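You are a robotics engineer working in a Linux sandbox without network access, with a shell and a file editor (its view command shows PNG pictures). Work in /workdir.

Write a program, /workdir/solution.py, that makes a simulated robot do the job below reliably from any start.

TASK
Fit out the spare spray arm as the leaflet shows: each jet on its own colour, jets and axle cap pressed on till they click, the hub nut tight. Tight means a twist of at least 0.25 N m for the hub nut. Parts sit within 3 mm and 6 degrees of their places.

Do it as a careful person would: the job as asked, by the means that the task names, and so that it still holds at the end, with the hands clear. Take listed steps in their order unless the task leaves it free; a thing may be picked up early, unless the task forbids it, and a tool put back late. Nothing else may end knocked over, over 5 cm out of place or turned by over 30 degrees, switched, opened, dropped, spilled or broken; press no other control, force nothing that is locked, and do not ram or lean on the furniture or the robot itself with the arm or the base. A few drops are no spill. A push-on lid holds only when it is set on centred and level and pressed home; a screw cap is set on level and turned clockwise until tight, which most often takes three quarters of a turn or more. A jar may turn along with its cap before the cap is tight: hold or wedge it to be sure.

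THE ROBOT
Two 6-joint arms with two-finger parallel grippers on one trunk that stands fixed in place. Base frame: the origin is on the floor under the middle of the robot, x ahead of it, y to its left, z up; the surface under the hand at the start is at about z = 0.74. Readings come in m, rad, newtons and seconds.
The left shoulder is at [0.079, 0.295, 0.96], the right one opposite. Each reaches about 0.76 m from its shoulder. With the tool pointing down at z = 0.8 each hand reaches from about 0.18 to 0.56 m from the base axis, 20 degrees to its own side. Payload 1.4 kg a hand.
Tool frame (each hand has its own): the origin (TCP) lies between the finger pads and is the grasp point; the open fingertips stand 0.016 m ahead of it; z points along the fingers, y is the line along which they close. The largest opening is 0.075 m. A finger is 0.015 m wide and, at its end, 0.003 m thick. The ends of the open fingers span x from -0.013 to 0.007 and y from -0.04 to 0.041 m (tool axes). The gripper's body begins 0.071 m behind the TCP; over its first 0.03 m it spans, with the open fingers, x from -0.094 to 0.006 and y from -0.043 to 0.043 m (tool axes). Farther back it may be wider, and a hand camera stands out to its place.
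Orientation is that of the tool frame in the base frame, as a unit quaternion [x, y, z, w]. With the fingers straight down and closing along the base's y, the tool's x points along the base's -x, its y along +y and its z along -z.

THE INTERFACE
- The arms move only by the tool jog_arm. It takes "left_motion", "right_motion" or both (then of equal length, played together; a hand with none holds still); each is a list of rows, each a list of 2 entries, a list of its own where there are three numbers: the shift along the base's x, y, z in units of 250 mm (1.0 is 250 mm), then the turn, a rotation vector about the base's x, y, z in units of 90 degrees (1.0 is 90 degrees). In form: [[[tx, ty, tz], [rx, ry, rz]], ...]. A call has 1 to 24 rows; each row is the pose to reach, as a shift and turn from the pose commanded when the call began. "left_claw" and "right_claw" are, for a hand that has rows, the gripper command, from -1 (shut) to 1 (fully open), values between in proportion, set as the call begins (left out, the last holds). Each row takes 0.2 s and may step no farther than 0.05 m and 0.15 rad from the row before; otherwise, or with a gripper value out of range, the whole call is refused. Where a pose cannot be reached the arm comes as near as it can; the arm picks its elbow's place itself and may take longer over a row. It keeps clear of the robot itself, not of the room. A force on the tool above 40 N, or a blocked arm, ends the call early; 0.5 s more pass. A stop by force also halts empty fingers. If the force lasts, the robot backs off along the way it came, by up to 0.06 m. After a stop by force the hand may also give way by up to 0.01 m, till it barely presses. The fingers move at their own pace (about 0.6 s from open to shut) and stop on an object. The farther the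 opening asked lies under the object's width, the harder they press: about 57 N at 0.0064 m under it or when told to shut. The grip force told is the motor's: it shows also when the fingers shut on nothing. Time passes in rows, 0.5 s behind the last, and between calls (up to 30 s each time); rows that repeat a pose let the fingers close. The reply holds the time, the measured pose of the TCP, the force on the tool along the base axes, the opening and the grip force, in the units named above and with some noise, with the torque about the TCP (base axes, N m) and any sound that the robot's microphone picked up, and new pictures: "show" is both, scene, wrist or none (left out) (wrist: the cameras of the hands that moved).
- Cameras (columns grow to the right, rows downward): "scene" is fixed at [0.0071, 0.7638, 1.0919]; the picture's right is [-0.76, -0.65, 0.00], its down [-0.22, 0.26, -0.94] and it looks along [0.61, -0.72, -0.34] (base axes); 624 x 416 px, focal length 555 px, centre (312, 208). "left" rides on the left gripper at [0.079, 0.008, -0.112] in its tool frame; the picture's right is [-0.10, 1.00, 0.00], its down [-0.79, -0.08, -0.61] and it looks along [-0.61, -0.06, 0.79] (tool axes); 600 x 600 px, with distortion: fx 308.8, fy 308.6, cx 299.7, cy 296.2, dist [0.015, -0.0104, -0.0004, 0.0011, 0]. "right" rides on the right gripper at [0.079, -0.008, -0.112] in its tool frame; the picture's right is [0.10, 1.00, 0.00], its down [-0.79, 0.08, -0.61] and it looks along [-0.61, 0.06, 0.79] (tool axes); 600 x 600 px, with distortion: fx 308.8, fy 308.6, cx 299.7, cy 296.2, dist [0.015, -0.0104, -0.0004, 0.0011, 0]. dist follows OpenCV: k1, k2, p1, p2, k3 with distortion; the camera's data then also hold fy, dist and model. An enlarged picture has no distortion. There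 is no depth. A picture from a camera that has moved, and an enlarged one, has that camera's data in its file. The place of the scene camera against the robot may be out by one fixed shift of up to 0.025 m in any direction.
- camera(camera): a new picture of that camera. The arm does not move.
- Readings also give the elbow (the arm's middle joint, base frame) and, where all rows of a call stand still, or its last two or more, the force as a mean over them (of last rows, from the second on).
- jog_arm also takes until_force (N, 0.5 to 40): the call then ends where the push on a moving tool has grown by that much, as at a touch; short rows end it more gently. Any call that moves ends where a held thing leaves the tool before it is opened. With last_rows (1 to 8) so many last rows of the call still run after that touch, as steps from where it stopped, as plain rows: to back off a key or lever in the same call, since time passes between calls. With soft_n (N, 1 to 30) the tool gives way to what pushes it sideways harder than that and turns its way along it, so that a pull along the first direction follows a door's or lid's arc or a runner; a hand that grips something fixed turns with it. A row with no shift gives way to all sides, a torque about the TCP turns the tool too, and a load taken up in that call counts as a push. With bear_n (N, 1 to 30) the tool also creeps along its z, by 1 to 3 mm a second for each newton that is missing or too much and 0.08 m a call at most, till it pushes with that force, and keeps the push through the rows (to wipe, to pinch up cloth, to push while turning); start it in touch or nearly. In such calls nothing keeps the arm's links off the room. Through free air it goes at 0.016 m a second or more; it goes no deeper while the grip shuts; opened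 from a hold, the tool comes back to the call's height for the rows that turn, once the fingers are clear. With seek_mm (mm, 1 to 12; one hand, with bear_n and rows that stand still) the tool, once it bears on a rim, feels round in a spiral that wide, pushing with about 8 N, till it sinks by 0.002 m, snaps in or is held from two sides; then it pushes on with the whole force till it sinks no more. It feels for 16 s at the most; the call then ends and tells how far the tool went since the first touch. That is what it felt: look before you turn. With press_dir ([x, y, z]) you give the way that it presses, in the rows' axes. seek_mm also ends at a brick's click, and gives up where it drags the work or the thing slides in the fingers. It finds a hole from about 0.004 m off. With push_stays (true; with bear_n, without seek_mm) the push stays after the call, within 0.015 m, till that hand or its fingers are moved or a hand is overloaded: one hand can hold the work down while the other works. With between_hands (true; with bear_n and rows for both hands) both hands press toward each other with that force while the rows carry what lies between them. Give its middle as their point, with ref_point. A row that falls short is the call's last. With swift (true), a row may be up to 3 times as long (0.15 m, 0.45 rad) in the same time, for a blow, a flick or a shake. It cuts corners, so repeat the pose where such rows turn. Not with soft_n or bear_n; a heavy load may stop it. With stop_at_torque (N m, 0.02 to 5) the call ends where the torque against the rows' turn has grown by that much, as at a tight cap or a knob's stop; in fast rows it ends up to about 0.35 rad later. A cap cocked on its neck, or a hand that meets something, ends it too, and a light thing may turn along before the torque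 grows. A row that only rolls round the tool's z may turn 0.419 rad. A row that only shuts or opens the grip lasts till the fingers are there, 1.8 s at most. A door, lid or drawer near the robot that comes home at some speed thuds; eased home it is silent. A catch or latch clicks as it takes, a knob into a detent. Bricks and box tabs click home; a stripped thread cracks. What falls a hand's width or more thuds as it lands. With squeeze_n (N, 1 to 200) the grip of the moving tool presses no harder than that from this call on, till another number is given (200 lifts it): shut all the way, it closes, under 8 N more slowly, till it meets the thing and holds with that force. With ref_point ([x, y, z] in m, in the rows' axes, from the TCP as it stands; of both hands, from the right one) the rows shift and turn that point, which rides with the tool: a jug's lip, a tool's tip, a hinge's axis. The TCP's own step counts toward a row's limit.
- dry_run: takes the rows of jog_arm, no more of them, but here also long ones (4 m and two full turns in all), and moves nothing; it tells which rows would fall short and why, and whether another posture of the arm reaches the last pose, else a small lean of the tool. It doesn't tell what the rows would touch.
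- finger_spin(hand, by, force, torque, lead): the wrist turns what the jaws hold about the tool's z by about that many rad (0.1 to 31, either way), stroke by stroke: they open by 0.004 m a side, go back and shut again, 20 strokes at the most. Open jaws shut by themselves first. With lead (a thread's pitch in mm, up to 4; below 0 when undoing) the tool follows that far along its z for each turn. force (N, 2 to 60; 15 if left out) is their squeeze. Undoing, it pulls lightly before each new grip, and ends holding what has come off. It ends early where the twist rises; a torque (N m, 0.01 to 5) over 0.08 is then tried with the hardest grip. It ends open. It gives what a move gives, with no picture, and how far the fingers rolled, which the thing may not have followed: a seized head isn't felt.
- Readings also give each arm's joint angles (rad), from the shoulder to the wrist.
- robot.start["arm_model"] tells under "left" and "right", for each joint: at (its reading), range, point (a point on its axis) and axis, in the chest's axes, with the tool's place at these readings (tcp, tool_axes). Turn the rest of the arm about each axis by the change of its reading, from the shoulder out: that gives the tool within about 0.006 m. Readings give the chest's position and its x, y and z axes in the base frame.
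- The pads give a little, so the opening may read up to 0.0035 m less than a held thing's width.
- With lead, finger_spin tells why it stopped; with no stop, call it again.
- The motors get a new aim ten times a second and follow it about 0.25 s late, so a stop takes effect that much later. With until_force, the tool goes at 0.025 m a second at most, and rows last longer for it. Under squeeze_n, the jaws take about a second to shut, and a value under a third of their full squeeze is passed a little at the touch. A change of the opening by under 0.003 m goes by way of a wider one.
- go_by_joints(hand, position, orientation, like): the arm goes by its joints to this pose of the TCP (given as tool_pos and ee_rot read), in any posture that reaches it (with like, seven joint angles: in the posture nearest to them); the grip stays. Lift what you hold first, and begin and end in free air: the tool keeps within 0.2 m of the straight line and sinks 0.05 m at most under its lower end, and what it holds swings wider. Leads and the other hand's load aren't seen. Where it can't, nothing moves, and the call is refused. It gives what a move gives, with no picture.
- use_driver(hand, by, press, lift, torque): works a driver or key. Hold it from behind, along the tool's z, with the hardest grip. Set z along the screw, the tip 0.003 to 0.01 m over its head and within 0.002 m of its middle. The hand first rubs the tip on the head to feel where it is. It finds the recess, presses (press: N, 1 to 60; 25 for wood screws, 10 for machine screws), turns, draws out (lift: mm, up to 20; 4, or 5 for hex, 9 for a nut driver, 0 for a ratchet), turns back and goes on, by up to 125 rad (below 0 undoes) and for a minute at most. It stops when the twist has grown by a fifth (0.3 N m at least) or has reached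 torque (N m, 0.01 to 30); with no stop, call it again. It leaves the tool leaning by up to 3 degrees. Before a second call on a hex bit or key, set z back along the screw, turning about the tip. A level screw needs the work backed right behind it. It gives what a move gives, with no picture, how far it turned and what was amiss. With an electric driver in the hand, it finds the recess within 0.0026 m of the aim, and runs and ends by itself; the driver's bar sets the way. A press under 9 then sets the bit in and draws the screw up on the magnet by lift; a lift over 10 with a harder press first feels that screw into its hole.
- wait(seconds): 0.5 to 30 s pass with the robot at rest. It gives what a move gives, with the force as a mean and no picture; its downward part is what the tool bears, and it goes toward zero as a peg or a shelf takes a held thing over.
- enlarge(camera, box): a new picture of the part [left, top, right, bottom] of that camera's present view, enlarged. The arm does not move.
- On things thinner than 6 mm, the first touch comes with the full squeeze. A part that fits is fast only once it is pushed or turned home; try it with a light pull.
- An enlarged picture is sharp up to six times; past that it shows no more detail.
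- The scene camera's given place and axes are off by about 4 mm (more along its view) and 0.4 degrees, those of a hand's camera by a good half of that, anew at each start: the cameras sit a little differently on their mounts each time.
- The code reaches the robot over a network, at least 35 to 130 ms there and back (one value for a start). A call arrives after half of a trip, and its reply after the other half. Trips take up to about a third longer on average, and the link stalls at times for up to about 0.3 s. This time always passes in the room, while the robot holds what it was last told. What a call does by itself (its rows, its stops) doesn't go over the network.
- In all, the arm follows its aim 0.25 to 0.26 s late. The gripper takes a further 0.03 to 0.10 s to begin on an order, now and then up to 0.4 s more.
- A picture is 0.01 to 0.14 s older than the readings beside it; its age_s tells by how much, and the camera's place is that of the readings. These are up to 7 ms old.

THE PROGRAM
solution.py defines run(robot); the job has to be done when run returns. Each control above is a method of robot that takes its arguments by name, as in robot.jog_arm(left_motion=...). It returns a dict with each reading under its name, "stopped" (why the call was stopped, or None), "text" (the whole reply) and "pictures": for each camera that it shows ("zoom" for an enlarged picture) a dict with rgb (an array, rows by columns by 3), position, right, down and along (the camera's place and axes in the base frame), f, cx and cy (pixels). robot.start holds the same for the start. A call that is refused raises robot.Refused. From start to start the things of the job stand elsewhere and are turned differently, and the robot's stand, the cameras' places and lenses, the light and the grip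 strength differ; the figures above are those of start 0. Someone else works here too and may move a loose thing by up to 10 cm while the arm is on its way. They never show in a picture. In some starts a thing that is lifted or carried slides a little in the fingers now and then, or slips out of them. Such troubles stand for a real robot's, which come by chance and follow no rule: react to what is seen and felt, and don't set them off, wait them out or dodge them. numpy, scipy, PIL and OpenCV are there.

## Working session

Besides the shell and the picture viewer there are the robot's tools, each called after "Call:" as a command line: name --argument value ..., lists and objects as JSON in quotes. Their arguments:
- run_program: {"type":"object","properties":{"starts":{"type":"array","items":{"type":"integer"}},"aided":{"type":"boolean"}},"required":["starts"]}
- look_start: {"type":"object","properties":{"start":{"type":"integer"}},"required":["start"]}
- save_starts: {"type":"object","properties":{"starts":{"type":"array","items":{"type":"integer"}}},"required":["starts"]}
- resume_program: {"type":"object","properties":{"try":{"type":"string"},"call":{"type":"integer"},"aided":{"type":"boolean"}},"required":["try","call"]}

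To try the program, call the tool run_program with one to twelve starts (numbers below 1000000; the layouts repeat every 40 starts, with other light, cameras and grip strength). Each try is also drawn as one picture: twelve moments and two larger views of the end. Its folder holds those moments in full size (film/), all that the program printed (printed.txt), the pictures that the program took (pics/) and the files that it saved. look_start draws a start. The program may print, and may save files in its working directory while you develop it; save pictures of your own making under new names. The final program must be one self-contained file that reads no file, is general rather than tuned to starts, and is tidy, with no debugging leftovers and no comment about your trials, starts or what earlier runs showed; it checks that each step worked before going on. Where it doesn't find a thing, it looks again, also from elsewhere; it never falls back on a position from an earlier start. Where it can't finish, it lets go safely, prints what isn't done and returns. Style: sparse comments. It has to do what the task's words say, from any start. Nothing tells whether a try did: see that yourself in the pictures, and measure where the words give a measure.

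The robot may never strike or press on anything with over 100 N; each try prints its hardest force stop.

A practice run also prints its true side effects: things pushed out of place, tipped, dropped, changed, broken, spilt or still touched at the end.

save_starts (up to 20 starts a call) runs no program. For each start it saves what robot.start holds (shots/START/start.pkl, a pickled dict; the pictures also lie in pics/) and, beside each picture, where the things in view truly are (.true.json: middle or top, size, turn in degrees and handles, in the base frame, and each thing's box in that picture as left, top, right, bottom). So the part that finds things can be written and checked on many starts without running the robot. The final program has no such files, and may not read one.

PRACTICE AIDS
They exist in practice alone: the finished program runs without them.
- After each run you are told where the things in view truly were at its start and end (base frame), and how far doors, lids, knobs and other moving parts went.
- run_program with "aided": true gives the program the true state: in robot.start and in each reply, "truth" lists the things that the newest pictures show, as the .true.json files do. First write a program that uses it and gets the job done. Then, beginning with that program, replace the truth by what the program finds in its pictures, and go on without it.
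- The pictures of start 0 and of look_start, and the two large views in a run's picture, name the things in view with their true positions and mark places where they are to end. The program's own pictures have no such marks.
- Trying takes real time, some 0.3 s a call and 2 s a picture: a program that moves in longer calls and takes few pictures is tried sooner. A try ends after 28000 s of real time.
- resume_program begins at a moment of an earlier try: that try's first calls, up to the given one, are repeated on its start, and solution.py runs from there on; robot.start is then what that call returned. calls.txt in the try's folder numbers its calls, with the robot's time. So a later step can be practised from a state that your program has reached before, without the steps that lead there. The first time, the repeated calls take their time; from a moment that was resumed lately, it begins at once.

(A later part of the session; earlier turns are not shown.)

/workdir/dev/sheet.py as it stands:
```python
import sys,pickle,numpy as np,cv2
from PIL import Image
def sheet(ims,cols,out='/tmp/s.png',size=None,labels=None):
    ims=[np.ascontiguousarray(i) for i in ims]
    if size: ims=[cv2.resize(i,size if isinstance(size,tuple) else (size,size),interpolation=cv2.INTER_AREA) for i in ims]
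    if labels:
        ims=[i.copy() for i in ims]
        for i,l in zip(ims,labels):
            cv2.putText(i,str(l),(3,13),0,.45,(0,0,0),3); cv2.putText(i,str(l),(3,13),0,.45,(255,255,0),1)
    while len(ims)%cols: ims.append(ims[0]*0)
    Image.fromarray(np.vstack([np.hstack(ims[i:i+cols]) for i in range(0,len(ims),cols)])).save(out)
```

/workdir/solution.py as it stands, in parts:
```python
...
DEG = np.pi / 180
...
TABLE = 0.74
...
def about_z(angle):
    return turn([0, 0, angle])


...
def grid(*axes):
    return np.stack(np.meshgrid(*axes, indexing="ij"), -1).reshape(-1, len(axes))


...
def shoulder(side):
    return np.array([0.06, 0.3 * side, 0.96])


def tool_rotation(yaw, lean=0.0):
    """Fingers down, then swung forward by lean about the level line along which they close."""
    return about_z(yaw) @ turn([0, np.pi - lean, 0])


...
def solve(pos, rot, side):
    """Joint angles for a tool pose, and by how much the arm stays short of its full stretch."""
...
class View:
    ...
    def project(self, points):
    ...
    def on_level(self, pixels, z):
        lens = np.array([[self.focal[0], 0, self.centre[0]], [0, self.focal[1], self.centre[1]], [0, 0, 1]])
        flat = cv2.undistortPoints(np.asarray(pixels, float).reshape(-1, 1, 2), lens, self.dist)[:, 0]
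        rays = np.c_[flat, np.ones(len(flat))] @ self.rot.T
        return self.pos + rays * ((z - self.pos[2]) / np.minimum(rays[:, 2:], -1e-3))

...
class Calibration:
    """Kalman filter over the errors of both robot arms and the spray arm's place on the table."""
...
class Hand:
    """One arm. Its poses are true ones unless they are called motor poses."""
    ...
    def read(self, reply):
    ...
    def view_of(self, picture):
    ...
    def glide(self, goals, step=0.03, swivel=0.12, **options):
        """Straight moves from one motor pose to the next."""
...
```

Call:
run_program --starts '[19]'

```text
start 19: the program ran to its end; ended at 30 s after 38 calls; force stops 0; side effects: none; picture: runs/019_start19/film.png
truly, at the start (base frame, m): spare spray arm middle [0.409, -0.057, 0.766], turned -90.0 degrees; hub seal middle [0.348, 0.243, 0.755], turned -90.0 degrees; bearing bush middle [0.252, 0.102, 0.746], turned -18.0 degrees; thrust washer middle [0.437, -0.332, 0.754], turned -84.0 degrees; spray disc middle [0.595, -0.34, 0.747], turned 179.0 degrees; red spray jet middle [0.216, 0.055, 0.748], turned 125.0 degrees; blue spray jet middle [0.604, 0.326, 0.748], turned 179.0 degrees; yellow spray jet middle [0.615, -0.418, 0.748], turned -36.0 degrees; blue spray jet middle [0.208, 0.272, 0.748], turned -153.0 degrees; yellow spray jet middle [0.56, 0.17, 0.748], turned 97.0 degrees; blue spray jet middle [0.215, -0.303, 0.748], turned 25.0 degrees; red spray jet middle [0.557, 0.374, 0.748], turned 113.0 degrees; hub nut middle [0.516, 0.42, 0.748], turned 141.0 degrees; axle cap middle [0.236, -0.189, 0.748], turned -78.0 degrees; grey narrow tray middle [0.383, 0.279, 0.747], turned -90.0 degrees; beige narrow tray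 middle [0.402, -0.374, 0.747], turned -84.0 degrees
truly, at the end (base frame, m): spare spray arm middle [0.409, -0.057, 0.766], turned -90.0 degrees; hub seal middle [0.348, 0.243, 0.755], turned -90.0 degrees; bearing bush middle [0.252, 0.102, 0.746], turned -18.0 degrees; thrust washer middle [0.437, -0.332, 0.754], turned -84.0 degrees; spray disc middle [0.595, -0.34, 0.747], turned 179.0 degrees; red spray jet middle [0.216, 0.055, 0.748], turned 125.0 degrees; blue spray jet middle [0.604, 0.326, 0.748], turned 179.0 degrees; yellow spray jet middle [0.615, -0.418, 0.748], turned -36.0 degrees; blue spray jet middle [0.208, 0.272, 0.748], turned -153.0 degrees; yellow spray jet middle [0.56, 0.17, 0.748], turned 97.0 degrees; blue spray jet middle [0.215, -0.303, 0.748], turned 25.0 degrees; red spray jet middle [0.557, 0.374, 0.748], turned 113.0 degrees; hub nut middle [0.516, 0.42, 0.748], turned 141.0 degrees; axle cap middle [0.236, -0.189, 0.748], turned -78.0 degrees; grey narrow tray middle [0.383, 0.279, 0.747], turned -90.0 degrees; green glass cloth middle [0.37, 0.496, 0.764], its own corners [[0.415, 0.539, 0.743], [0.381, 0.435, 0.741], [0.427, 0.451, 0.773], [0.343, 0.606, 0.741]], 20% lying open
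```

```bash
cd /workdir && cat runs/019*/log.txt; python3 - <<'E'
import sys,glob,cv2; sys.path.insert(0,'dev')
from sheet import sheet
f=sorted(glob.glob('runs/019_start19/pics/*scene.png'))[1:]
ims=[cv2.imread(f[i]) for i in (0,1,5,6,7,11)]
import numpy as np
cv2.imwrite('/tmp/s.png',np.vstack([np.hstack(ims[:3]),np.hstack(ims[3:])]))
E
```

```text
A 9.5 -69.5px/0.2 [0.    1.148 0.    0.452 1.201 1.574 0.002] [-9.8 -0.5  0.1] [0.3212, 0.3001, 1.0681] [-0.0, -0.0001, 0.9601] 17844
A 10.7 -107.4px/-0.3 [0.    1.157 0.    0.44  1.218 1.574 0.002] [ 9.9  0.  -0.2] [0.3221, 0.3, 1.0661] [-0.0, -0.0001, 0.9601] 9716
A 11.8 -48.7px/0.2 [0.    1.157 0.    0.44  1.206 1.574 0.002] [10.5 -0.4 -0.3] [0.3221, 0.3, 1.0661] [-0.0, -0.0001, 0.9601] 5147
A 13.0 0.4px/-0.0 [0.    1.157 0.    0.445 1.206 1.574 0.   ] [10.1 -0.7 -0.7] [0.3221, 0.3, 1.0661] [-0.0, -0.0001, 0.9601] 288
A 14.6 0.3px/-0.0 [0.    1.157 0.    0.445 1.206 1.574 0.   ] [ 9.  -0.1 -0.5] [0.3221, 0.3, 1.0661] [-0.0, -0.0001, 0.9601] 154
A 19.3 0.0px/0.0 [0.    1.155 0.    0.447 1.204 1.574 0.   ] [ 7.1 -0.1  0. ] [0.3221, 0.3, 1.0661] [-0.0, -0.0001, 0.9601] 0
E 20.4 57.9px/0.6 [0.    0.927 0.    0.869 0.981 1.574 0.002] [-4.7 -0.5 -0.5] [0.291, 0.3001, 1.1182] [-0.0, -0.0001, 0.9601] 17940
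E 21.5 77.8px/-0.2 [0.002 0.93  0.    0.871 0.986 1.574 0.002] [-10.7   0.2  -1.3] [0.2919, 0.3, 1.118] [-0.0, -0.0001, 0.9601] 9070
E 22.6 14.0px/-0.3 [0.002 0.93  0.    0.871 0.988 1.574 0.002] [-10.9  -0.1  -1.7] [0.2919, 0.3, 1.118] [-0.0, -0.0001, 0.9601] 1626
E 23.8 0.2px/-0.0 [0.002 0.93  0.    0.866 0.988 1.574 0.002] [-11.2   0.6  -1.1] [0.2919, 0.3, 1.118] [-0.0, -0.0001, 0.9601] 132
E 25.4 0.1px/-0.0 [0.002 0.93  0.    0.866 0.988 1.574 0.002] [-10.8   0.2  -1.5] [0.2919, 0.3, 1.118] [-0.0, -0.0001, 0.9601] 79
E 30.1 0.0px/0.0 [0.002 0.93  0.    0.866 0.988 1.574 0.002] [-7.1  0.3 -0.2] [0.2919, 0.3, 1.118] [-0.0, -0.0001, 0.9601] 0
```

View /tmp/s.png

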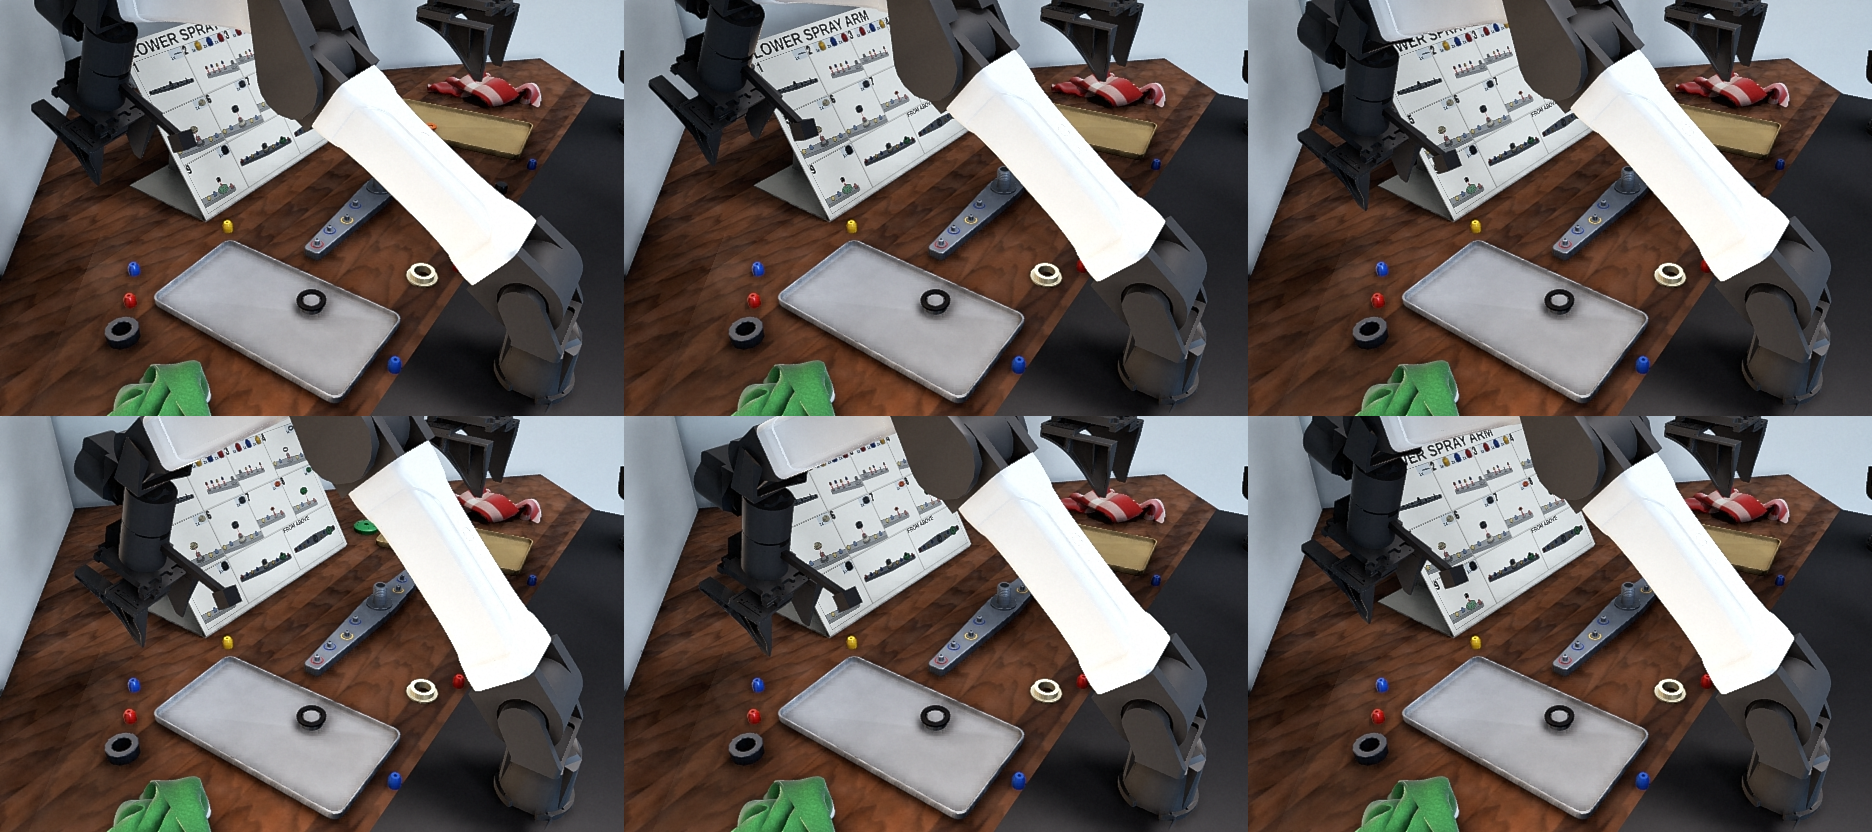

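```bash
cd /workdir && cat > dev/e11.py <<'E'

def run(robot):
    cal=Calibration(); h=Hand(robot,'left',cal); out=open('log.txt','w')
    def at(q3,heading=0,z=.88,lean=20,yaw=0):
        rot=tool_rotation((heading+yaw)*DEG,lean*DEG); a,b=.2,.8
        for _ in range(20):
            r=(a+b)/2; p=np.r_[(shoulder(1)+r*about_z(heading*DEG)[:,0])[:2],z]
            if solve(p,rot,1)[0][2]<q3: b=r
            else: a=r
        return p,rot
    def shot():
        p=robot.camera(camera='left')['pictures']['left']
        return cv2.cvtColor(p['rgb'],cv2.COLOR_RGB2GRAY),h.view_of(p),np.array(h.reply['left_joint angles'])
    def trial(name,path,start=None,**o):
        if start: h.glide([start],step=.015); robot.wait(seconds=4)
        stop=h.glide(path,**o); S=[shot()]; f0=h.force
        for w in .5,4:
            h.read(robot.wait(seconds=w)); S.append(shot())
        dis=cv2.DISOpticalFlow_create(2); res=[]; px=grid(np.arange(100,500,10),np.arange(120,240,10)); P=S[-1][1].on_level(px,TABLE)
        for s in S[:-1]:
            f=dis.calc(S[-1][0],s[0],None)[px[:,1],px[:,0]]-(s[1].project(P)-px)
            res.append('%.1f,%.1f'%tuple(np.median(f,0)))
        print(name,stop,res,'%.3f'%S[-1][2][3],f0,h.sounds,file=out,flush=True)
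    def ramp_(a,b,rate): return [at(q) for q in np.linspace(a,b,1+max(1,round(abs(a-b)/rate/.2)))[1:]]
    h.glide([at(2.0)]); robot.wait(seconds=2)
    Q=[2.0,1.6,1.25,1.0,.85,.7,.6,.5,.42,.35]
    for a,b in list(zip(Q,Q[1:]))+list(zip(Q[::-1],Q[-2::-1])): trial('step %s>%s'%(a,b),[at(b)],step=.03)
    h.glide([at(1.0)]); robot.wait(seconds=2)
    for rate in .2,.13,.08:
        trial('out %s'%rate,ramp_(1,.36,rate)); trial('in %s'%rate,ramp_(.36,1,rate))
    trial('yaw',[at(1.3,a) for a in np.linspace(-35,0,10)],at(1.3,-40))
    trial('roll',[at(1.3,0,yaw=a) for a in np.linspace(54,0,10)],at(1.3,0,yaw=60))
    trial('lean',[at(1.3,0,lean=a) for a in np.linspace(-20,20,8)],at(1.3,0,lean=-25))
    trial('dip',[at(.87,12,z=.775)],at(.44,12,z=.775))
E
cat src/*.py dev/e11.py > solution.py
```

```text
(no output)
```

Call:
run_program --starts '[0]'

```text
start 0: the program ran to its end; ended at 270 s after 184 calls; force stops 0; side effects: none; picture: runs/020_start0/film.png
truly, at the start (base frame, m): spare spray arm middle [0.515, -0.021, 0.766], turned -90.0 degrees; hub seal middle [0.454, 0.278, 0.755], turned -90.0 degrees; bearing bush middle [0.445, 0.418, 0.746], turned 110.0 degrees; thrust washer middle [0.529, -0.318, 0.754], turned -90.0 degrees; spray disc middle [0.473, -0.385, 0.751], turned 158.0 degrees; red spray jet middle [0.349, 0.441, 0.748], turned -112.0 degrees; blue spray jet middle [0.373, 0.116, 0.748], turned -106.0 degrees; yellow spray jet middle [0.555, -0.371, 0.752], turned -134.0 degrees; blue spray jet middle [0.689, 0.201, 0.748], turned 95.0 degrees; yellow spray jet middle [0.611, 0.461, 0.748], turned -176.0 degrees; blue spray jet middle [0.559, -0.452, 0.748], turned 83.0 degrees; red spray jet middle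 [0.597, 0.416, 0.748], turned 123.0 degrees; hub nut middle [0.316, 0.276, 0.748], turned -131.0 degrees; axle cap middle [0.717, -0.402, 0.748], turned 147.0 degrees; grey narrow tray middle [0.489, 0.314, 0.747], turned -90.0 degrees; green glass cloth middle [0.476, 0.531, 0.764], its own corners [[0.521, 0.575, 0.743], [0.487, 0.47, 0.741], [0.533, 0.487, 0.773], [0.449, 0.642, 0.741]], 20% lying open
truly, at the end (base frame, m): spare spray arm middle [0.515, -0.021, 0.766], turned -90.0 degrees; hub seal middle [0.454, 0.278, 0.755], turned -90.0 degrees; bearing bush middle [0.445, 0.418, 0.746], turned 110.0 degrees; thrust washer middle [0.529, -0.318, 0.754], turned -90.0 degrees; spray disc middle [0.473, -0.385, 0.751], turned 158.0 degrees; red spray jet middle [0.349, 0.441, 0.748], turned -112.0 degrees; blue spray jet middle [0.373, 0.116, 0.748], turned -106.0 degrees; yellow spray jet middle [0.555, -0.371, 0.752], turned -134.0 degrees; yellow spray jet middle [0.611, 0.461, 0.748], turned -176.0 degrees; blue spray jet middle [0.559, -0.452, 0.748], turned 83.0 degrees; red spray jet middle [0.663, 0.421, 0.748], turned 123.0 degrees; hub nut middle [0.316, 0.276, 0.748], turned -131.0 degrees; axle cap middle [0.717, -0.402, 0.748], turned 147.0 degrees; grey narrow tray middle [0.489, 0.314, 0.747], turned -90.0 degrees; green glass cloth middle [0.476, 0.531, 0.764], its own corners [[0.521, 0.575, 0.743], [0.487, 0.47, 0.741], [0.533, 0.487, 0.773], [0.449, 0.642, 0.741]], 20% lying open; beige narrow tray middle [0.489, -0.356, 0.747], turned -90.0 degrees
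```

```bash
cd /workdir && cat runs/020*/log.txt
```

```text
step 2.0>1.6 None ['0.0,-0.2', '0.2,0.0'] 1.599 [-6.1 -0.3 -1.2] 
step 1.6>1.25 None ['0.0,-0.6', '0.0,-0.2'] 1.251 [-9.8  0.  -1. ] 
step 1.25>1.0 None ['0.1,-0.4', '0.1,-0.1'] 0.991 [-9.9  0.2 -1.3] 
step 1.0>0.85 None ['0.1,-0.2', '-0.1,0.0'] 0.852 [-12.1   0.6  -1.9] 
step 0.85>0.7 None ['-0.0,-0.3', '-0.0,0.0'] 0.705 [-12.4   1.   -1.7] 
step 0.7>0.6 None ['-0.1,-0.3', '0.0,0.0'] 0.600 [-13.4   0.3  -2.4] 
step 0.6>0.5 None ['0.1,1.0', '-0.1,-0.0'] 0.501 [ 5.3 -0.2  1.3] 
step 0.5>0.42 None ['-0.1,-0.1', '-0.1,-0.1'] 0.431 [-7.6 -0.1 -0.9] 
step 0.42>0.35 None ['0.0,-0.1', '-0.1,-0.1'] 0.370 [-6.4 -0.3 -0.3] 
step 0.35>0.42 None ['-0.1,0.5', '-0.1,0.2'] 0.421 [10.7  0.8 -0.4] 
step 0.42>0.5 None ['0.1,0.6', '0.0,0.1'] 0.513 [13.5  0.2 -0.2] 
step 0.5>0.6 None ['-0.6,0.3', '-0.1,0.0'] 0.606 [11.3 -0.4  1.2] 
step 0.6>0.7 None ['0.4,0.4', '0.1,0.1'] 0.710 [12.4 -0.6 -0.9] 
step 0.7>0.85 None ['-0.1,0.4', '-0.1,0.2'] 0.850 [12.1  0.1  1.5] 
step 0.85>1.0 None ['-0.4,0.8', '0.0,0.2'] 1.005 [12.5 -1.1 -0.5] 
step 1.0>1.25 None ['-0.2,0.5', '-0.2,0.1'] 1.243 [ 8.4  0.6 -0.2] 
step 1.25>1.6 None ['0.0,0.8', '-0.1,-0.1'] 1.597 [7. 0. 0.] 
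step 1.6>2.0 None ['0.1,0.2', '0.0,0.1'] 1.988 [ 5.3 -0.8  0.2] 
out 0.2 None ['0.3,-0.2', '0.1,-0.0'] 0.377 [-6.1 -0.7 -0.3] 
in 0.2 None ['0.1,0.1', '0.1,-0.0'] 0.991 [ 8.9  0.8 -0.6] 
out 0.13 None ['0.0,-0.1', '0.0,-0.1'] 0.393 [-5.5 -0.4  0. ] 
in 0.13 None ['-0.1,0.2', '-0.1,0.1'] 1.002 [ 9.7 -0.7  1. ] 
out 0.08 None ['0.1,-0.6', '-0.1,-0.1'] 0.370 [-7.   0.4 -0.2] 
in 0.08 None ['0.2,0.1', '0.1,0.1'] 0.991 [9.2 0.5 0.2] 
yaw out of reach ['-0.1,0.0', '-0.1,0.0'] 1.374 [-3.5  3.5 -0.3] 
roll None ['0.1,-0.1', '0.1,0.0'] 1.293 [-1.6 -0.6  0.5] 
lean None ['-0.0,-0.3', '0.0,-0.0'] 1.299 [3.1 0.  0.9] 
dip None ['0.6,1.2', '-0.1,0.2'] 0.873 [10.5  2.6 -2.6] 
```

Call:
run_program --starts '[19]'

```text
start 19: the program ran to its end; ended at 267 s after 184 calls; force stops 0; side effects: none; picture: runs/021_start19/film.png
truly, at the start (base frame, m): spare spray arm middle [0.409, -0.057, 0.766], turned -90.0 degrees; hub seal middle [0.348, 0.243, 0.755], turned -90.0 degrees; bearing bush middle [0.252, 0.102, 0.746], turned -18.0 degrees; thrust washer middle [0.437, -0.332, 0.754], turned -84.0 degrees; spray disc middle [0.595, -0.34, 0.747], turned 179.0 degrees; red spray jet middle [0.216, 0.055, 0.748], turned 125.0 degrees; blue spray jet middle [0.604, 0.326, 0.748], turned 179.0 degrees; yellow spray jet middle [0.615, -0.418, 0.748], turned -36.0 degrees; blue spray jet middle [0.208, 0.272, 0.748], turned -153.0 degrees; yellow spray jet middle [0.56, 0.17, 0.748], turned 97.0 degrees; blue spray jet middle [0.215, -0.303, 0.748], turned 25.0 degrees; red spray jet middle [0.557, 0.374, 0.748], turned 113.0 degrees; hub nut middle [0.516, 0.42, 0.748], turned 141.0 degrees; axle cap middle [0.236, -0.189, 0.748], turned -78.0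 degrees; grey narrow tray middle [0.383, 0.279, 0.747], turned -90.0 degrees; beige narrow tray middle [0.402, -0.374, 0.747], turned -84.0 degrees
truly, at the end (base frame, m): spare spray arm middle [0.409, -0.057, 0.766], turned -90.0 degrees; hub seal middle [0.348, 0.243, 0.755], turned -90.0 degrees; bearing bush middle [0.252, 0.102, 0.746], turned -18.0 degrees; thrust washer middle [0.437, -0.332, 0.754], turned -84.0 degrees; spray disc middle [0.595, -0.34, 0.747], turned 179.0 degrees; red spray jet middle [0.216, 0.055, 0.748], turned 125.0 degrees; blue spray jet middle [0.604, 0.326, 0.748], turned 179.0 degrees; yellow spray jet middle [0.615, -0.418, 0.748], turned -36.0 degrees; blue spray jet middle [0.208, 0.272, 0.748], turned -153.0 degrees; yellow spray jet middle [0.56, 0.17, 0.748], turned 97.0 degrees; blue spray jet middle [0.215, -0.303, 0.748], turned 25.0 degrees; red spray jet middle [0.612, 0.41, 0.748], turned 113.0 degrees; hub nut middle [0.516, 0.42, 0.748], turned 141.0 degrees; axle cap middle [0.236, -0.189, 0.748], turned -78.0 degrees; green glass cloth middle [0.37, 0.496, 0.764], its own corners [[0.415, 0.539, 0.743], [0.381, 0.435, 0.741], [0.427, 0.451, 0.773], [0.343, 0.606, 0.741]], 20% lying open; grey narrow tray middle [0.383, 0.279, 0.747], turned -90.0 degrees
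```

```bash
cd /workdir && cat runs/021*/log.txt
```

```text
step 2.0>1.6 None ['0.0,0.1', '-0.1,0.0'] 1.602 [-7.1 -0.8 -0.3] 
step 1.6>1.25 None ['-0.3,-0.1', '-0.3,-0.0'] 1.260 [-8.8 -0.5 -0.9] 
step 1.25>1.0 None ['-0.2,-0.9', '0.0,-0.0'] 1.005 [-11.5   0.2  -1.8] 
step 1.0>0.85 None ['-0.3,-0.3', '-0.3,-0.2'] 0.866 [-4.7 -0.5  1.5] 
step 0.85>0.7 None ['-0.2,-9.9', '-0.2,-0.1'] 0.721 [4.  1.  2.4] 
step 0.7>0.6 None ['-0.4,-12.9', '-0.3,-0.1'] 0.614 [ 2.9 -0.1  2. ] 
step 0.6>0.5 None ['-1.3,-29.7', '-0.0,0.2'] 0.513 [10.6  0.7  0.8] 
step 0.5>0.42 None ['-1.0,-20.7', '-0.1,0.2'] 0.450 [11.2 -1.1  1.3] 
step 0.42>0.35 None ['-1.1,-23.5', '0.0,-0.0'] 0.400 [ 8.3  0.4 -1. ] 
step 0.35>0.42 None ['0.2,14.1', '-0.1,0.2'] 0.438 [-10.2  -0.2  -0.1] 
step 0.42>0.5 None ['1.1,33.7', '-0.0,0.1'] 0.524 [-12.   -0.9  -0.9] 
step 0.5>0.6 None ['0.5,18.8', '-0.0,-0.0'] 0.606 [-8.7 -0.7 -1.7] 
step 0.6>0.7 None ['-0.3,12.9', '-0.1,0.3'] 0.709 [-5.8  0.2 -3.5] 
step 0.7>0.85 None ['0.0,8.5', '0.1,0.2'] 0.866 [ 2.8  1.2 -2.7] 
step 0.85>1.0 None ['-0.3,0.4', '-0.3,0.1'] 1.009 [ 6.8 -0.8 -1.2] 
step 1.0>1.25 None ['-0.0,1.6', '-0.2,-0.0'] 1.264 [10.5  0.4  1.1] 
step 1.25>1.6 None ['0.0,0.0', '0.1,-0.0'] 1.604 [ 7.4 -0.6 -0.2] 
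step 1.6>2.0 None ['0.3,0.3', '0.3,0.1'] 1.998 [5.3 0.1 1. ] 
out 0.2 None ['-1.8,-97.5', '-0.4,-20.0'] 0.391 [9.4 0.3 0.9] 
in 0.2 None ['1.1,55.5', '-0.6,0.4'] 0.998 [-0.7 -0.1 -4. ] 
out 0.13 None ['-0.1,-2.7', '-0.1,0.2'] 0.389 [ 1.   0.3 -1. ] 
in 0.13 None ['-0.5,0.2', '-0.4,0.1'] 1.004 [8.1 0.7 1.2] 
out 0.08 None ['-0.4,-0.1', '-0.2,0.0'] 0.403 [8.3 0.6 0.2] 
in 0.08 None ['0.1,0.3', '0.1,0.1'] 1.000 [9.7 0.7 1.3] 
yaw None ['-0.5,0.1', '0.2,-0.0'] 1.288 [-7.4 -0.6 -1.5] 
roll None ['0.4,-0.7', '0.3,0.1'] 1.293 [-7.1 -1.2 -0.5] 
lean None ['0.3,-0.5', '0.1,0.2'] 1.300 [ 8.7 -0.4  0. ] 
dip None ['-19.1,51.0', '4.8,26.0'] 0.866 [-11.6  -2.8   1.2] 
```

```bash
cd /workdir
python3 - <<'E'
s=open('dev/e11.py').read()
s=s.replace("def run(robot):\n    cal=Calibration(); h=Hand(robot,'left',cal); out=open('log.txt','w')","def run(robot):\n    cal=Calibration(); H=[Hand(robot,n,cal) for n in ('right','left')]; out=open('log.txt','w')\n    for h in H: one(robot,h,out)\ndef one(robot,h,out):")
s=s.replace("shoulder(1)","shoulder(h.side)").replace("rot,1)","rot,h.side)").replace("camera='left')['pictures']['left']","camera=h.name)['pictures'][h.name]").replace("'left_joint angles'","h.name+'_joint angles'").replace("for w in .5,4:","for w in 1.5,:").replace("z=.88,lean=20","z=.85,lean=5")
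s=s.replace("print(name,stop,res,'%.3f'%S[-1][2][3],f0,h.sounds,file=out,flush=True)","print(name,res[0].split(',')[1],'F%.0f'%f0[0],stop or '',end='| ',file=out,flush=True)")
s=s[:s.index("    Q=[")]+'''    for b in 1.7,1.45,1.25,1.1,.95,.8,.65,.5: trial(b,[at(b)],step=.03)
    print(file=out); h.glide([at(2.0)])
'''
open('dev/e12.py','w').write(s)
E
cat src/*.py dev/e12.py > solution.py
```

```text
(no output)
```

Call:
run_program --starts '[22,18,11,13,6,7]'

```text
start 22: the program ran to its end; ended at 63 s after 70 calls; force stops 0; side effects: none; picture: runs/022_start22/film.png
truly, at the start (base frame, m): spare spray arm middle [0.515, -0.163, 0.766], turned -90.0 degrees; hub seal middle [0.495, 0.178, 0.755], turned -104.0 degrees; bearing bush middle [0.358, 0.056, 0.746], turned -171.0 degrees; thrust washer middle [0.532, -0.46, 0.754], turned -86.0 degrees; spray disc middle [0.477, -0.509, 0.751], turned -178.0 degrees; red spray jet middle [0.592, 0.069, 0.748], turned -165.0 degrees; blue spray jet middle [0.451, 0.247, 0.752], turned -25.0 degrees; yellow spray jet middle [0.716, -0.548, 0.748], turned 100.0 degrees; blue spray jet middle [0.305, 0.163, 0.748], turned 20.0 degrees; yellow spray jet middle [0.337, 0.272, 0.748], turned 4.0 degrees; blue spray jet middle [0.611, -0.473, 0.752], turned -33.0 degrees; red spray jet middle [0.636, 0.136, 0.752], turned -17.0 degrees; hub nut middle [0.335, -0.037, 0.748], turned -106.0 degrees; axle cap middle [0.655, -0.625, 0.748], turned -120.0 degrees; green glass cloth middle [0.476, 0.39, 0.764], its own corners [[0.521, 0.433, 0.743], [0.487, 0.328, 0.741], [0.533, 0.345, 0.773], [0.449, 0.5, 0.741]], 20% lying open; beige narrow tray middle [0.495, -0.5, 0.747], turned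 -86.0 degrees
truly, at the end (base frame, m): spare spray arm middle [0.515, -0.163, 0.766], turned -90.0 degrees; hub seal middle [0.495, 0.178, 0.755], turned -104.0 degrees; bearing bush middle [0.358, 0.056, 0.746], turned -171.0 degrees; thrust washer middle [0.532, -0.46, 0.754], turned -86.0 degrees; spray disc middle [0.477, -0.509, 0.751], turned -178.0 degrees; red spray jet middle [0.592, 0.069, 0.748], turned -165.0 degrees; blue spray jet middle [0.451, 0.247, 0.752], turned -25.0 degrees; yellow spray jet middle [0.716, -0.548, 0.748], turned 100.0 degrees; blue spray jet middle [0.305, 0.163, 0.748], turned 20.0 degrees; yellow spray jet middle [0.337, 0.272, 0.748], turned 4.0 degrees; blue spray jet middle [0.611, -0.473, 0.752], turned -33.0 degrees; red spray jet middle [0.636, 0.136, 0.752], turned -17.0 degrees; hub nut middle [0.335, -0.037, 0.748], turned -106.0 degrees; axle cap middle [0.655, -0.625, 0.748], turned -120.0 degrees; green glass cloth middle [0.476, 0.39, 0.764], its own corners [[0.521, 0.433, 0.743], [0.487, 0.328, 0.741], [0.533, 0.345, 0.773], [0.449, 0.5, 0.741]], 20% lying open; grey narrow tray middle [0.538, 0.205, 0.747], turned -104.0 degrees

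start 18: the program ran to its end; ended at 66 s after 70 calls; force stops 0; side effects: none; picture: runs/022_start18/film.png
truly, at the start (base frame, m): spare spray arm middle [0.515, -0.163, 0.766], turned -90.0 degrees; hub seal middle [0.454, 0.137, 0.755], turned -90.0 degrees; bearing bush middle [0.651, 0.066, 0.746], turned -65.0 degrees; thrust washer middle [0.53, -0.453, 0.754], turned -89.0 degrees; spray disc middle [0.386, -0.349, 0.747], turned -83.0 degrees; red spray jet middle [0.435, 0.043, 0.748], turned 120.0 degrees; blue spray jet middle [0.351, 0.198, 0.752], turned -60.0 degrees; yellow spray jet middle [0.454, -0.505, 0.752], turned -30.0 degrees; blue spray jet middle [0.324, 0.122, 0.748], turned -49.0 degrees; yellow spray jet middle [0.341, 0.277, 0.748], turned -59.0 degrees; blue spray jet middle [0.628, -0.466, 0.752], turned 53.0 degrees; red spray jet middle [0.528, 0.262, 0.748], turned 41.0 degrees; hub nut middle [0.348, 0.027, 0.748], turned -130.0 degrees; axle cap middle [0.301, -0.387, 0.748], turned 1.0 degrees; grey narrow tray middle [0.489, 0.173, 0.747], turned -90.0 degrees; green glass cloth middle [0.476, 0.39, 0.764], its own corners [[0.521, 0.433, 0.743], [0.487, 0.328, 0.741], [0.533, 0.345, 0.773], [0.449, 0.5, 0.741]], 20% lying open
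truly, at the end (base frame, m): spare spray arm middle [0.515, -0.163, 0.766], turned -90.0 degrees; hub seal middle [0.454, 0.137, 0.755], turned -90.0 degrees; bearing bush middle [0.651, 0.066, 0.746], turned -65.0 degrees; thrust washer middle [0.53, -0.453, 0.754], turned -89.0 degrees; spray disc middle [0.386, -0.349, 0.747], turned -83.0 degrees; blue spray jet middle [0.351, 0.198, 0.752], turned -60.0 degrees; yellow spray jet middle [0.454, -0.505, 0.752], turned -30.0 degrees; blue spray jet middle [0.324, 0.122, 0.748], turned -49.0 degrees; yellow spray jet middle [0.341, 0.277, 0.748], turned -59.0 degrees; red spray jet middle [0.528, 0.262, 0.748], turned 41.0 degrees; hub nut middle [0.348, 0.027, 0.748], turned -130.0 degrees; axle cap middle [0.301, -0.387, 0.748], turned 1.0 degrees; green glass cloth middle [0.476, 0.39, 0.764], its own corners [[0.521, 0.433, 0.743], [0.487, 0.328, 0.741], [0.533, 0.345, 0.773], [0.449, 0.5, 0.741]], 20% lying open; grey narrow tray middle [0.489, 0.173, 0.747], turned -90.0 degrees; beige narrow tray middle [0.491, -0.492, 0.747], turned -89.0 degrees; red tea towel middle [0.509, -0.69, 0.76], its own corners [[0.392, -0.695, 0.741], [0.483, -0.73, 0.741], [0.637, -0.639, 0.741], [0.544, -0.72, 0.774]], 17% lying open

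start 11: the program ran to its end; ended at 63 s after 70 calls; force stops 0; side effects: none; picture: runs/022_start11/film.png
truly, at the start (base frame, m): spare spray arm middle [0.409, -0.127, 0.766], turned -90.0 degrees; hub seal middle [0.348, 0.172, 0.755], turned -90.0 degrees; bearing bush middle [0.303, 0.26, 0.75], turned -154.0 degrees; thrust washer middle [0.423, -0.424, 0.754], turned -90.0 degrees; spray disc middle [0.37, -0.503, 0.751], turned -8.0 degrees; red spray jet middle [0.452, 0.144, 0.752], turned -141.0 degrees; blue spray jet middle [0.217, 0.316, 0.748], turned 158.0 degrees; yellow spray jet middle [0.238, -0.316, 0.748], turned 171.0 degrees; blue spray jet middle [0.5, 0.338, 0.748], turned 175.0 degrees; yellow spray jet middle [0.429, 0.212, 0.752], turned -103.0 degrees; blue spray jet middle [0.547, -0.355, 0.748], turned 80.0 degrees; red spray jet middle [0.568, 0.202, 0.748], turned -49.0 degrees; hub nut middle [0.211, 0.155, 0.748], turned 116.0 degrees; axle cap middle [0.557, -0.578, 0.748], turned -84.0 degrees; grey narrow tray middle [0.383, 0.208, 0.747], turned -90.0 degrees; beige narrow tray middle [0.383, -0.462, 0.747], turned -90.0 degrees
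truly, at the end (base frame, m): spare spray arm middle [0.409, -0.127, 0.766], turned -90.0 degrees; hub seal middle [0.348, 0.172, 0.755], turned -90.0 degrees; bearing bush middle [0.303, 0.26, 0.75], turned -154.0 degrees; thrust washer middle [0.423, -0.424, 0.754], turned -90.0 degrees; spray disc middle [0.37, -0.503, 0.751], turned -8.0 degrees; red spray jet middle [0.452, 0.144, 0.752], turned -141.0 degrees; blue spray jet middle [0.217, 0.316, 0.748], turned 158.0 degrees; blue spray jet middle [0.5, 0.338, 0.748], turned 175.0 degrees; yellow spray jet middle [0.429, 0.212, 0.752], turned -103.0 degrees; blue spray jet middle [0.547, -0.355, 0.748], turned 80.0 degrees; red spray jet middle [0.568, 0.202, 0.748], turned -49.0 degrees; hub nut middle [0.211, 0.155, 0.748], turned 116.0 degrees; axle cap middle [0.557, -0.578, 0.748], turned -84.0 degrees; grey narrow tray middle [0.383, 0.208, 0.747], turned -90.0 degrees; green glass cloth middle [0.37, 0.425, 0.764], its own corners [[0.415, 0.468, 0.743], [0.381, 0.364, 0.741], [0.427, 0.381, 0.773], [0.343, 0.536, 0.741]], 20% lying open; beige narrow tray middle [0.383, -0.462, 0.747], turned -90.0 degrees

start 13: the program ran to its end; ended at 62 s after 70 calls; force stops 0; side effects: none; picture: runs/022_start13/film.png
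truly, at the start (base frame, m): spare spray arm middle [0.479, 0.014, 0.766], turned -90.0 degrees; hub seal middle [0.419, 0.313, 0.755], turned -90.0 degrees; bearing bush middle [0.418, 0.465, 0.746], turned -146.0 degrees; thrust washer middle [0.494, -0.283, 0.754], turned -90.0 degrees; spray disc middle [0.401, -0.211, 0.747], turned -43.0 degrees; red spray jet middle [0.58, 0.237, 0.748], turned 141.0 degrees; blue spray jet middle [0.626, 0.338, 0.748], turned -155.0 degrees; yellow spray jet middle [0.361, -0.172, 0.748], turned 9.0 degrees; blue spray jet middle [0.287, 0.495, 0.748], turned -68.0 degrees; yellow spray jet middle [0.639, 0.407, 0.748], turned -173.0 degrees; blue spray jet middle [0.655, -0.253, 0.748], turned 60.0 degrees; red spray jet middle [0.605, 0.17, 0.748], turned -80.0 degrees; hub nut middle [0.296, 0.151, 0.748], turned 158.0 degrees; axle cap middle [0.291, -0.214, 0.748], turned 69.0 degrees; grey narrow tray middle [0.454, 0.349, 0.747], turned -90.0 degrees; beige narrow tray middle [0.454, -0.321, 0.747], turned -90.0 degrees
truly, at the end (base frame, m): spare spray arm middle [0.479, 0.014, 0.766], turned -90.0 degrees; bearing bush middle [0.418, 0.465, 0.746], turned -146.0 degrees; thrust washer middle [0.494, -0.283, 0.754], turned -90.0 degrees; spray disc middle [0.401, -0.211, 0.747], turned -43.0 degrees; red spray jet middle [0.58, 0.237, 0.748], turned 141.0 degrees; blue spray jet middle [0.626, 0.338, 0.748], turned -155.0 degrees; yellow spray jet middle [0.361, -0.172, 0.748], turned 9.0 degrees; blue spray jet middle [0.287, 0.495, 0.748], turned -68.0 degrees; yellow spray jet middle [0.639, 0.407, 0.748], turned -173.0 degrees; blue spray jet middle [0.655, -0.253, 0.748], turned 60.0 degrees; red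 spray jet middle [0.605, 0.17, 0.748], turned -80.0 degrees; hub nut middle [0.296, 0.151, 0.748], turned 158.0 degrees; axle cap middle [0.291, -0.214, 0.748], turned 69.0 degrees; beige narrow tray middle [0.454, -0.321, 0.747], turned -90.0 degrees; grey narrow tray middle [0.454, 0.349, 0.747], turned -90.0 degrees; red tea towel middle [0.473, -0.513, 0.76], its own corners [[0.356, -0.518, 0.741], [0.448, -0.553, 0.741], [0.602, -0.462, 0.741], [0.509, -0.543, 0.774]], 17% lying open

start 6: the program ran to its end; ended at 62 s after 70 calls; force stops 0; side effects: none; picture: runs/022_start6/film.png
truly, at the start (base frame, m): spare spray arm middle [0.55, 0.014, 0.766], turned -90.0 degrees; hub seal middle [0.49, 0.313, 0.755], turned -90.0 degrees; bearing bush middle [0.433, 0.362, 0.75], turned -17.0 degrees; thrust washer middle [0.572, -0.304, 0.754], turned -88.0 degrees; spray disc middle [0.488, -0.341, 0.751], turned 151.0 degrees; red spray jet middle [0.631, 0.329, 0.752], turned -147.0 degrees; blue spray jet middle [0.391, 0.247, 0.748], turned -13.0 degrees; yellow spray jet middle [0.401, -0.189, 0.748], turned -54.0 degrees; blue spray jet middle [0.354, 0.279, 0.748], turned 160.0 degrees; yellow spray jet middle [0.736, 0.309, 0.748], turned 162.0 degrees; blue spray jet middle [0.43, -0.165, 0.748], turned 17.0 degrees; red spray jet middle [0.43, 0.185, 0.748], turned -130.0 degrees; hub nut middle [0.376, 0.16, 0.748], turned -123.0 degrees; axle cap middle [0.655, -0.303, 0.752], turned -51.0 degrees; grey narrow tray middle [0.525, 0.349, 0.747], turned -90.0 degrees; beige narrow tray middle [0.533, -0.344, 0.747], turned -88.0 degrees
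truly, at the end (base frame, m): spare spray arm middle [0.55, 0.014, 0.766], turned -90.0 degrees; hub seal middle [0.49, 0.313, 0.755], turned -90.0 degrees; bearing bush middle [0.433, 0.362, 0.75], turned -17.0 degrees; thrust washer middle [0.572, -0.304, 0.754], turned -88.0 degrees; spray disc middle [0.488, -0.341, 0.751], turned 151.0 degrees; red spray jet middle [0.631, 0.329, 0.752], turned -147.0 degrees; blue spray jet middle [0.391, 0.247, 0.748], turned -13.0 degrees; yellow spray jet middle [0.401, -0.189, 0.748], turned -54.0 degrees; blue spray jet middle [0.354, 0.279, 0.748], turned 160.0 degrees; yellow spray jet middle [0.736, 0.309, 0.748], turned 162.0 degrees; blue spray jet middle [0.43, -0.165, 0.748], turned 17.0 degrees; red spray jet middle [0.43, 0.185, 0.748], turned -130.0 degrees; hub nut middle [0.376, 0.16, 0.748], turned -123.0 degrees; grey narrow tray middle [0.525, 0.349, 0.747], turned -90.0 degrees; beige narrow tray middle [0.533, -0.344, 0.747], turned -88.0 degrees; red tea towel middle [0.544, -0.513, 0.76], its own corners [[0.427, -0.518, 0.741], [0.519, -0.553, 0.741], [0.672, -0.462, 0.741], [0.58, -0.543, 0.774]], 17% lying open

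start 7: the program ran to its end; ended at 68 s after 70 calls; force stops 0; side effects: none; picture: runs/022_start7/film.png
truly, at the start (base frame, m): spare spray arm middle [0.444, 0.049, 0.766], turned -90.0 degrees; hub seal middle [0.384, 0.349, 0.755], turned -90.0 degrees; bearing bush middle [0.314, 0.423, 0.75], turned -90.0 degrees; thrust washer middle [0.488, -0.257, 0.754], turned -79.0 degrees; spray disc middle [0.356, -0.317, 0.751], turned 155.0 degrees; red spray jet middle [0.292, 0.326, 0.752], turned -66.0 degrees; blue spray jet middle [0.645, 0.502, 0.748], turned 41.0 degrees; yellow spray jet middle [0.448, -0.283, 0.752], turned 147.0 degrees; blue spray jet middle [0.343, 0.481, 0.748], turned 108.0 degrees; yellow spray jet middle [0.267, 0.263, 0.748], turned -179.0 degrees; blue spray jet middle [0.253, -0.215, 0.748], turned -164.0 degrees; red spray jet middle [0.316, 0.24, 0.748], turned -38.0 degrees; hub nut middle [0.427, 0.43, 0.752], turned -163.0 degrees; axle cap middle [0.503, -0.331, 0.752], turned -79.0 degrees; red tea towel middle [0.438, -0.478, 0.76], its own corners [[0.321, -0.483, 0.741], [0.413, -0.518, 0.741], [0.566, -0.427, 0.741], [0.474, -0.508, 0.774]], 17% lying open; grey narrow tray middle [0.419, 0.385, 0.747], turned -90.0 degrees
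truly, at the end (base frame, m): spare spray arm middle [0.444, 0.049, 0.766], turned -90.0 degrees; hub seal middle [0.384, 0.349, 0.755], turned -90.0 degrees; bearing bush middle [0.314, 0.423, 0.75], turned -90.0 degrees; thrust washer middle [0.488, -0.257, 0.754], turned -79.0 degrees; spray disc middle [0.356, -0.317, 0.751], turned 155.0 degrees; red spray jet middle [0.292, 0.326, 0.752], turned -66.0 degrees; blue spray jet middle [0.645, 0.502, 0.748], turned 41.0 degrees; yellow spray jet middle [0.448, -0.283, 0.752], turned 147.0 degrees; blue spray jet middle [0.343, 0.481, 0.748], turned 108.0 degrees; yellow spray jet middle [0.267, 0.263, 0.748], turned -179.0 degrees; blue spray jet middle [0.253, -0.215, 0.748], turned -164.0 degrees; red spray jet middle [0.316, 0.24, 0.748], turned -38.0 degrees; hub nut middle [0.427, 0.43, 0.752], turned -163.0 degrees; axle cap middle [0.503, -0.331, 0.752], turned -79.0 degrees; beige narrow tray middle [0.456, -0.302, 0.747], turned -79.0 degrees; grey narrow tray middle [0.419, 0.385, 0.747], turned -90.0 degrees
```

```bash
cd /workdir && tail runs/022*/log.txt
```

```text
==> runs/022_start11/log.txt <==
1.7 -0.3 F-7 | 1.45 -0.3 F-8 | 1.25 -0.3 F-9 | 1.1 -0.6 F-11 | 0.95 -0.1 F-1 | 0.8 0.7 F-11 | 0.65 16.6 F-12 | 0.5 23.7 F-12 | 
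1.7 -0.2 F-6 | 1.45 -0.2 F-8 | 1.25 -0.4 F-9 | 1.1 -0.3 F-10 | 0.95 -0.3 F-11 | 0.8 -0.3 F-12 | 0.65 -0.4 F-12 | 0.5 -0.2 F-9 | 

==> runs/022_start13/log.txt <==
1.7 -0.4 F-4 | 1.45 -0.5 F-7 | 1.25 -0.2 F-9 | 1.1 -0.5 F-10 | 0.95 -0.3 F-10 | 0.8 0.0 F-10 | 0.65 -0.3 F-10 | 0.5 16.6 F-10 | 
1.7 -0.3 F-7 | 1.45 -0.2 F-7 | 1.25 -0.5 F-9 | 1.1 -0.4 F-10 | 0.95 -0.3 F-9 | 0.8 -0.3 F-12 | 0.65 -0.4 F-14 | 0.5 -0.2 F-10 | 

==> runs/022_start18/log.txt <==
1.7 0.1 F-5 | 1.45 -0.4 F-8 | 1.25 -0.3 F-9 | 1.1 -0.2 F-9 | 0.95 -0.2 F-10 | 0.8 -0.3 F-12 | 0.65 -0.3 F-11 | 0.5 -0.3 F-11 | 
1.7 -0.0 F-7 | 1.45 -0.2 F-8 | 1.25 -0.2 F-10 | 1.1 -0.5 F-9 | 0.95 -0.3 F-11 | 0.8 0.1 F-13 | 0.65 -0.2 F-0 | 0.5 -14.1 F6 | 

==> runs/022_start22/log.txt <==
1.7 -0.3 F-7 | 1.45 -0.6 F-8 | 1.25 -0.7 F-8 | 1.1 -1.1 F-9 | 0.95 -0.6 F-10 | 0.8 -1.7 F-11 | 0.65 10.1 F-12 | 0.5 25.5 F-11 | 
1.7 -0.2 F-6 | 1.45 -0.1 F-8 | 1.25 -0.3 F-8 | 1.1 -0.2 F-9 | 0.95 -0.4 F-12 | 0.8 -0.3 F-13 | 0.65 -0.1 F-13 | 0.5 -0.3 F-10 | 

==> runs/022_start6/log.txt <==
1.7 -0.3 F-6 | 1.45 -0.5 F-8 | 1.25 -0.7 F-9 | 1.1 -0.6 F-10 | 0.95 -0.4 F-11 | 0.8 -0.3 F-12 | 0.65 -0.3 F-11 | 0.5 10.8 F-11 | 
1.7 -0.1 F-7 | 1.45 -0.3 F-8 | 1.25 -0.3 F-9 | 1.1 -0.2 F-9 | 0.95 -0.4 F-10 | 0.8 -0.1 F-11 | 0.65 0.3 F1 | 0.5 7.0 F-11 | 

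==> runs/022_start7/log.txt <==
1.7 -0.2 F-7 | 1.45 -0.5 F-7 | 1.25 -0.4 F-9 | 1.1 -0.5 F-10 | 0.95 -0.0 F-12 | 0.8 -0.3 F-13 | 0.65 -0.5 F-11 | 0.5 -0.1 F-9 | 
1.7 -0.2 F-7 | 1.45 -0.8 F-8 | 1.25 -0.4 F-8 | 1.1 -0.4 F-10 | 0.95 -0.8 F-11 | 0.8 -0.2 F-13 | 0.65 0.0 F-10 | 0.5 1.2 F-10 | 
```

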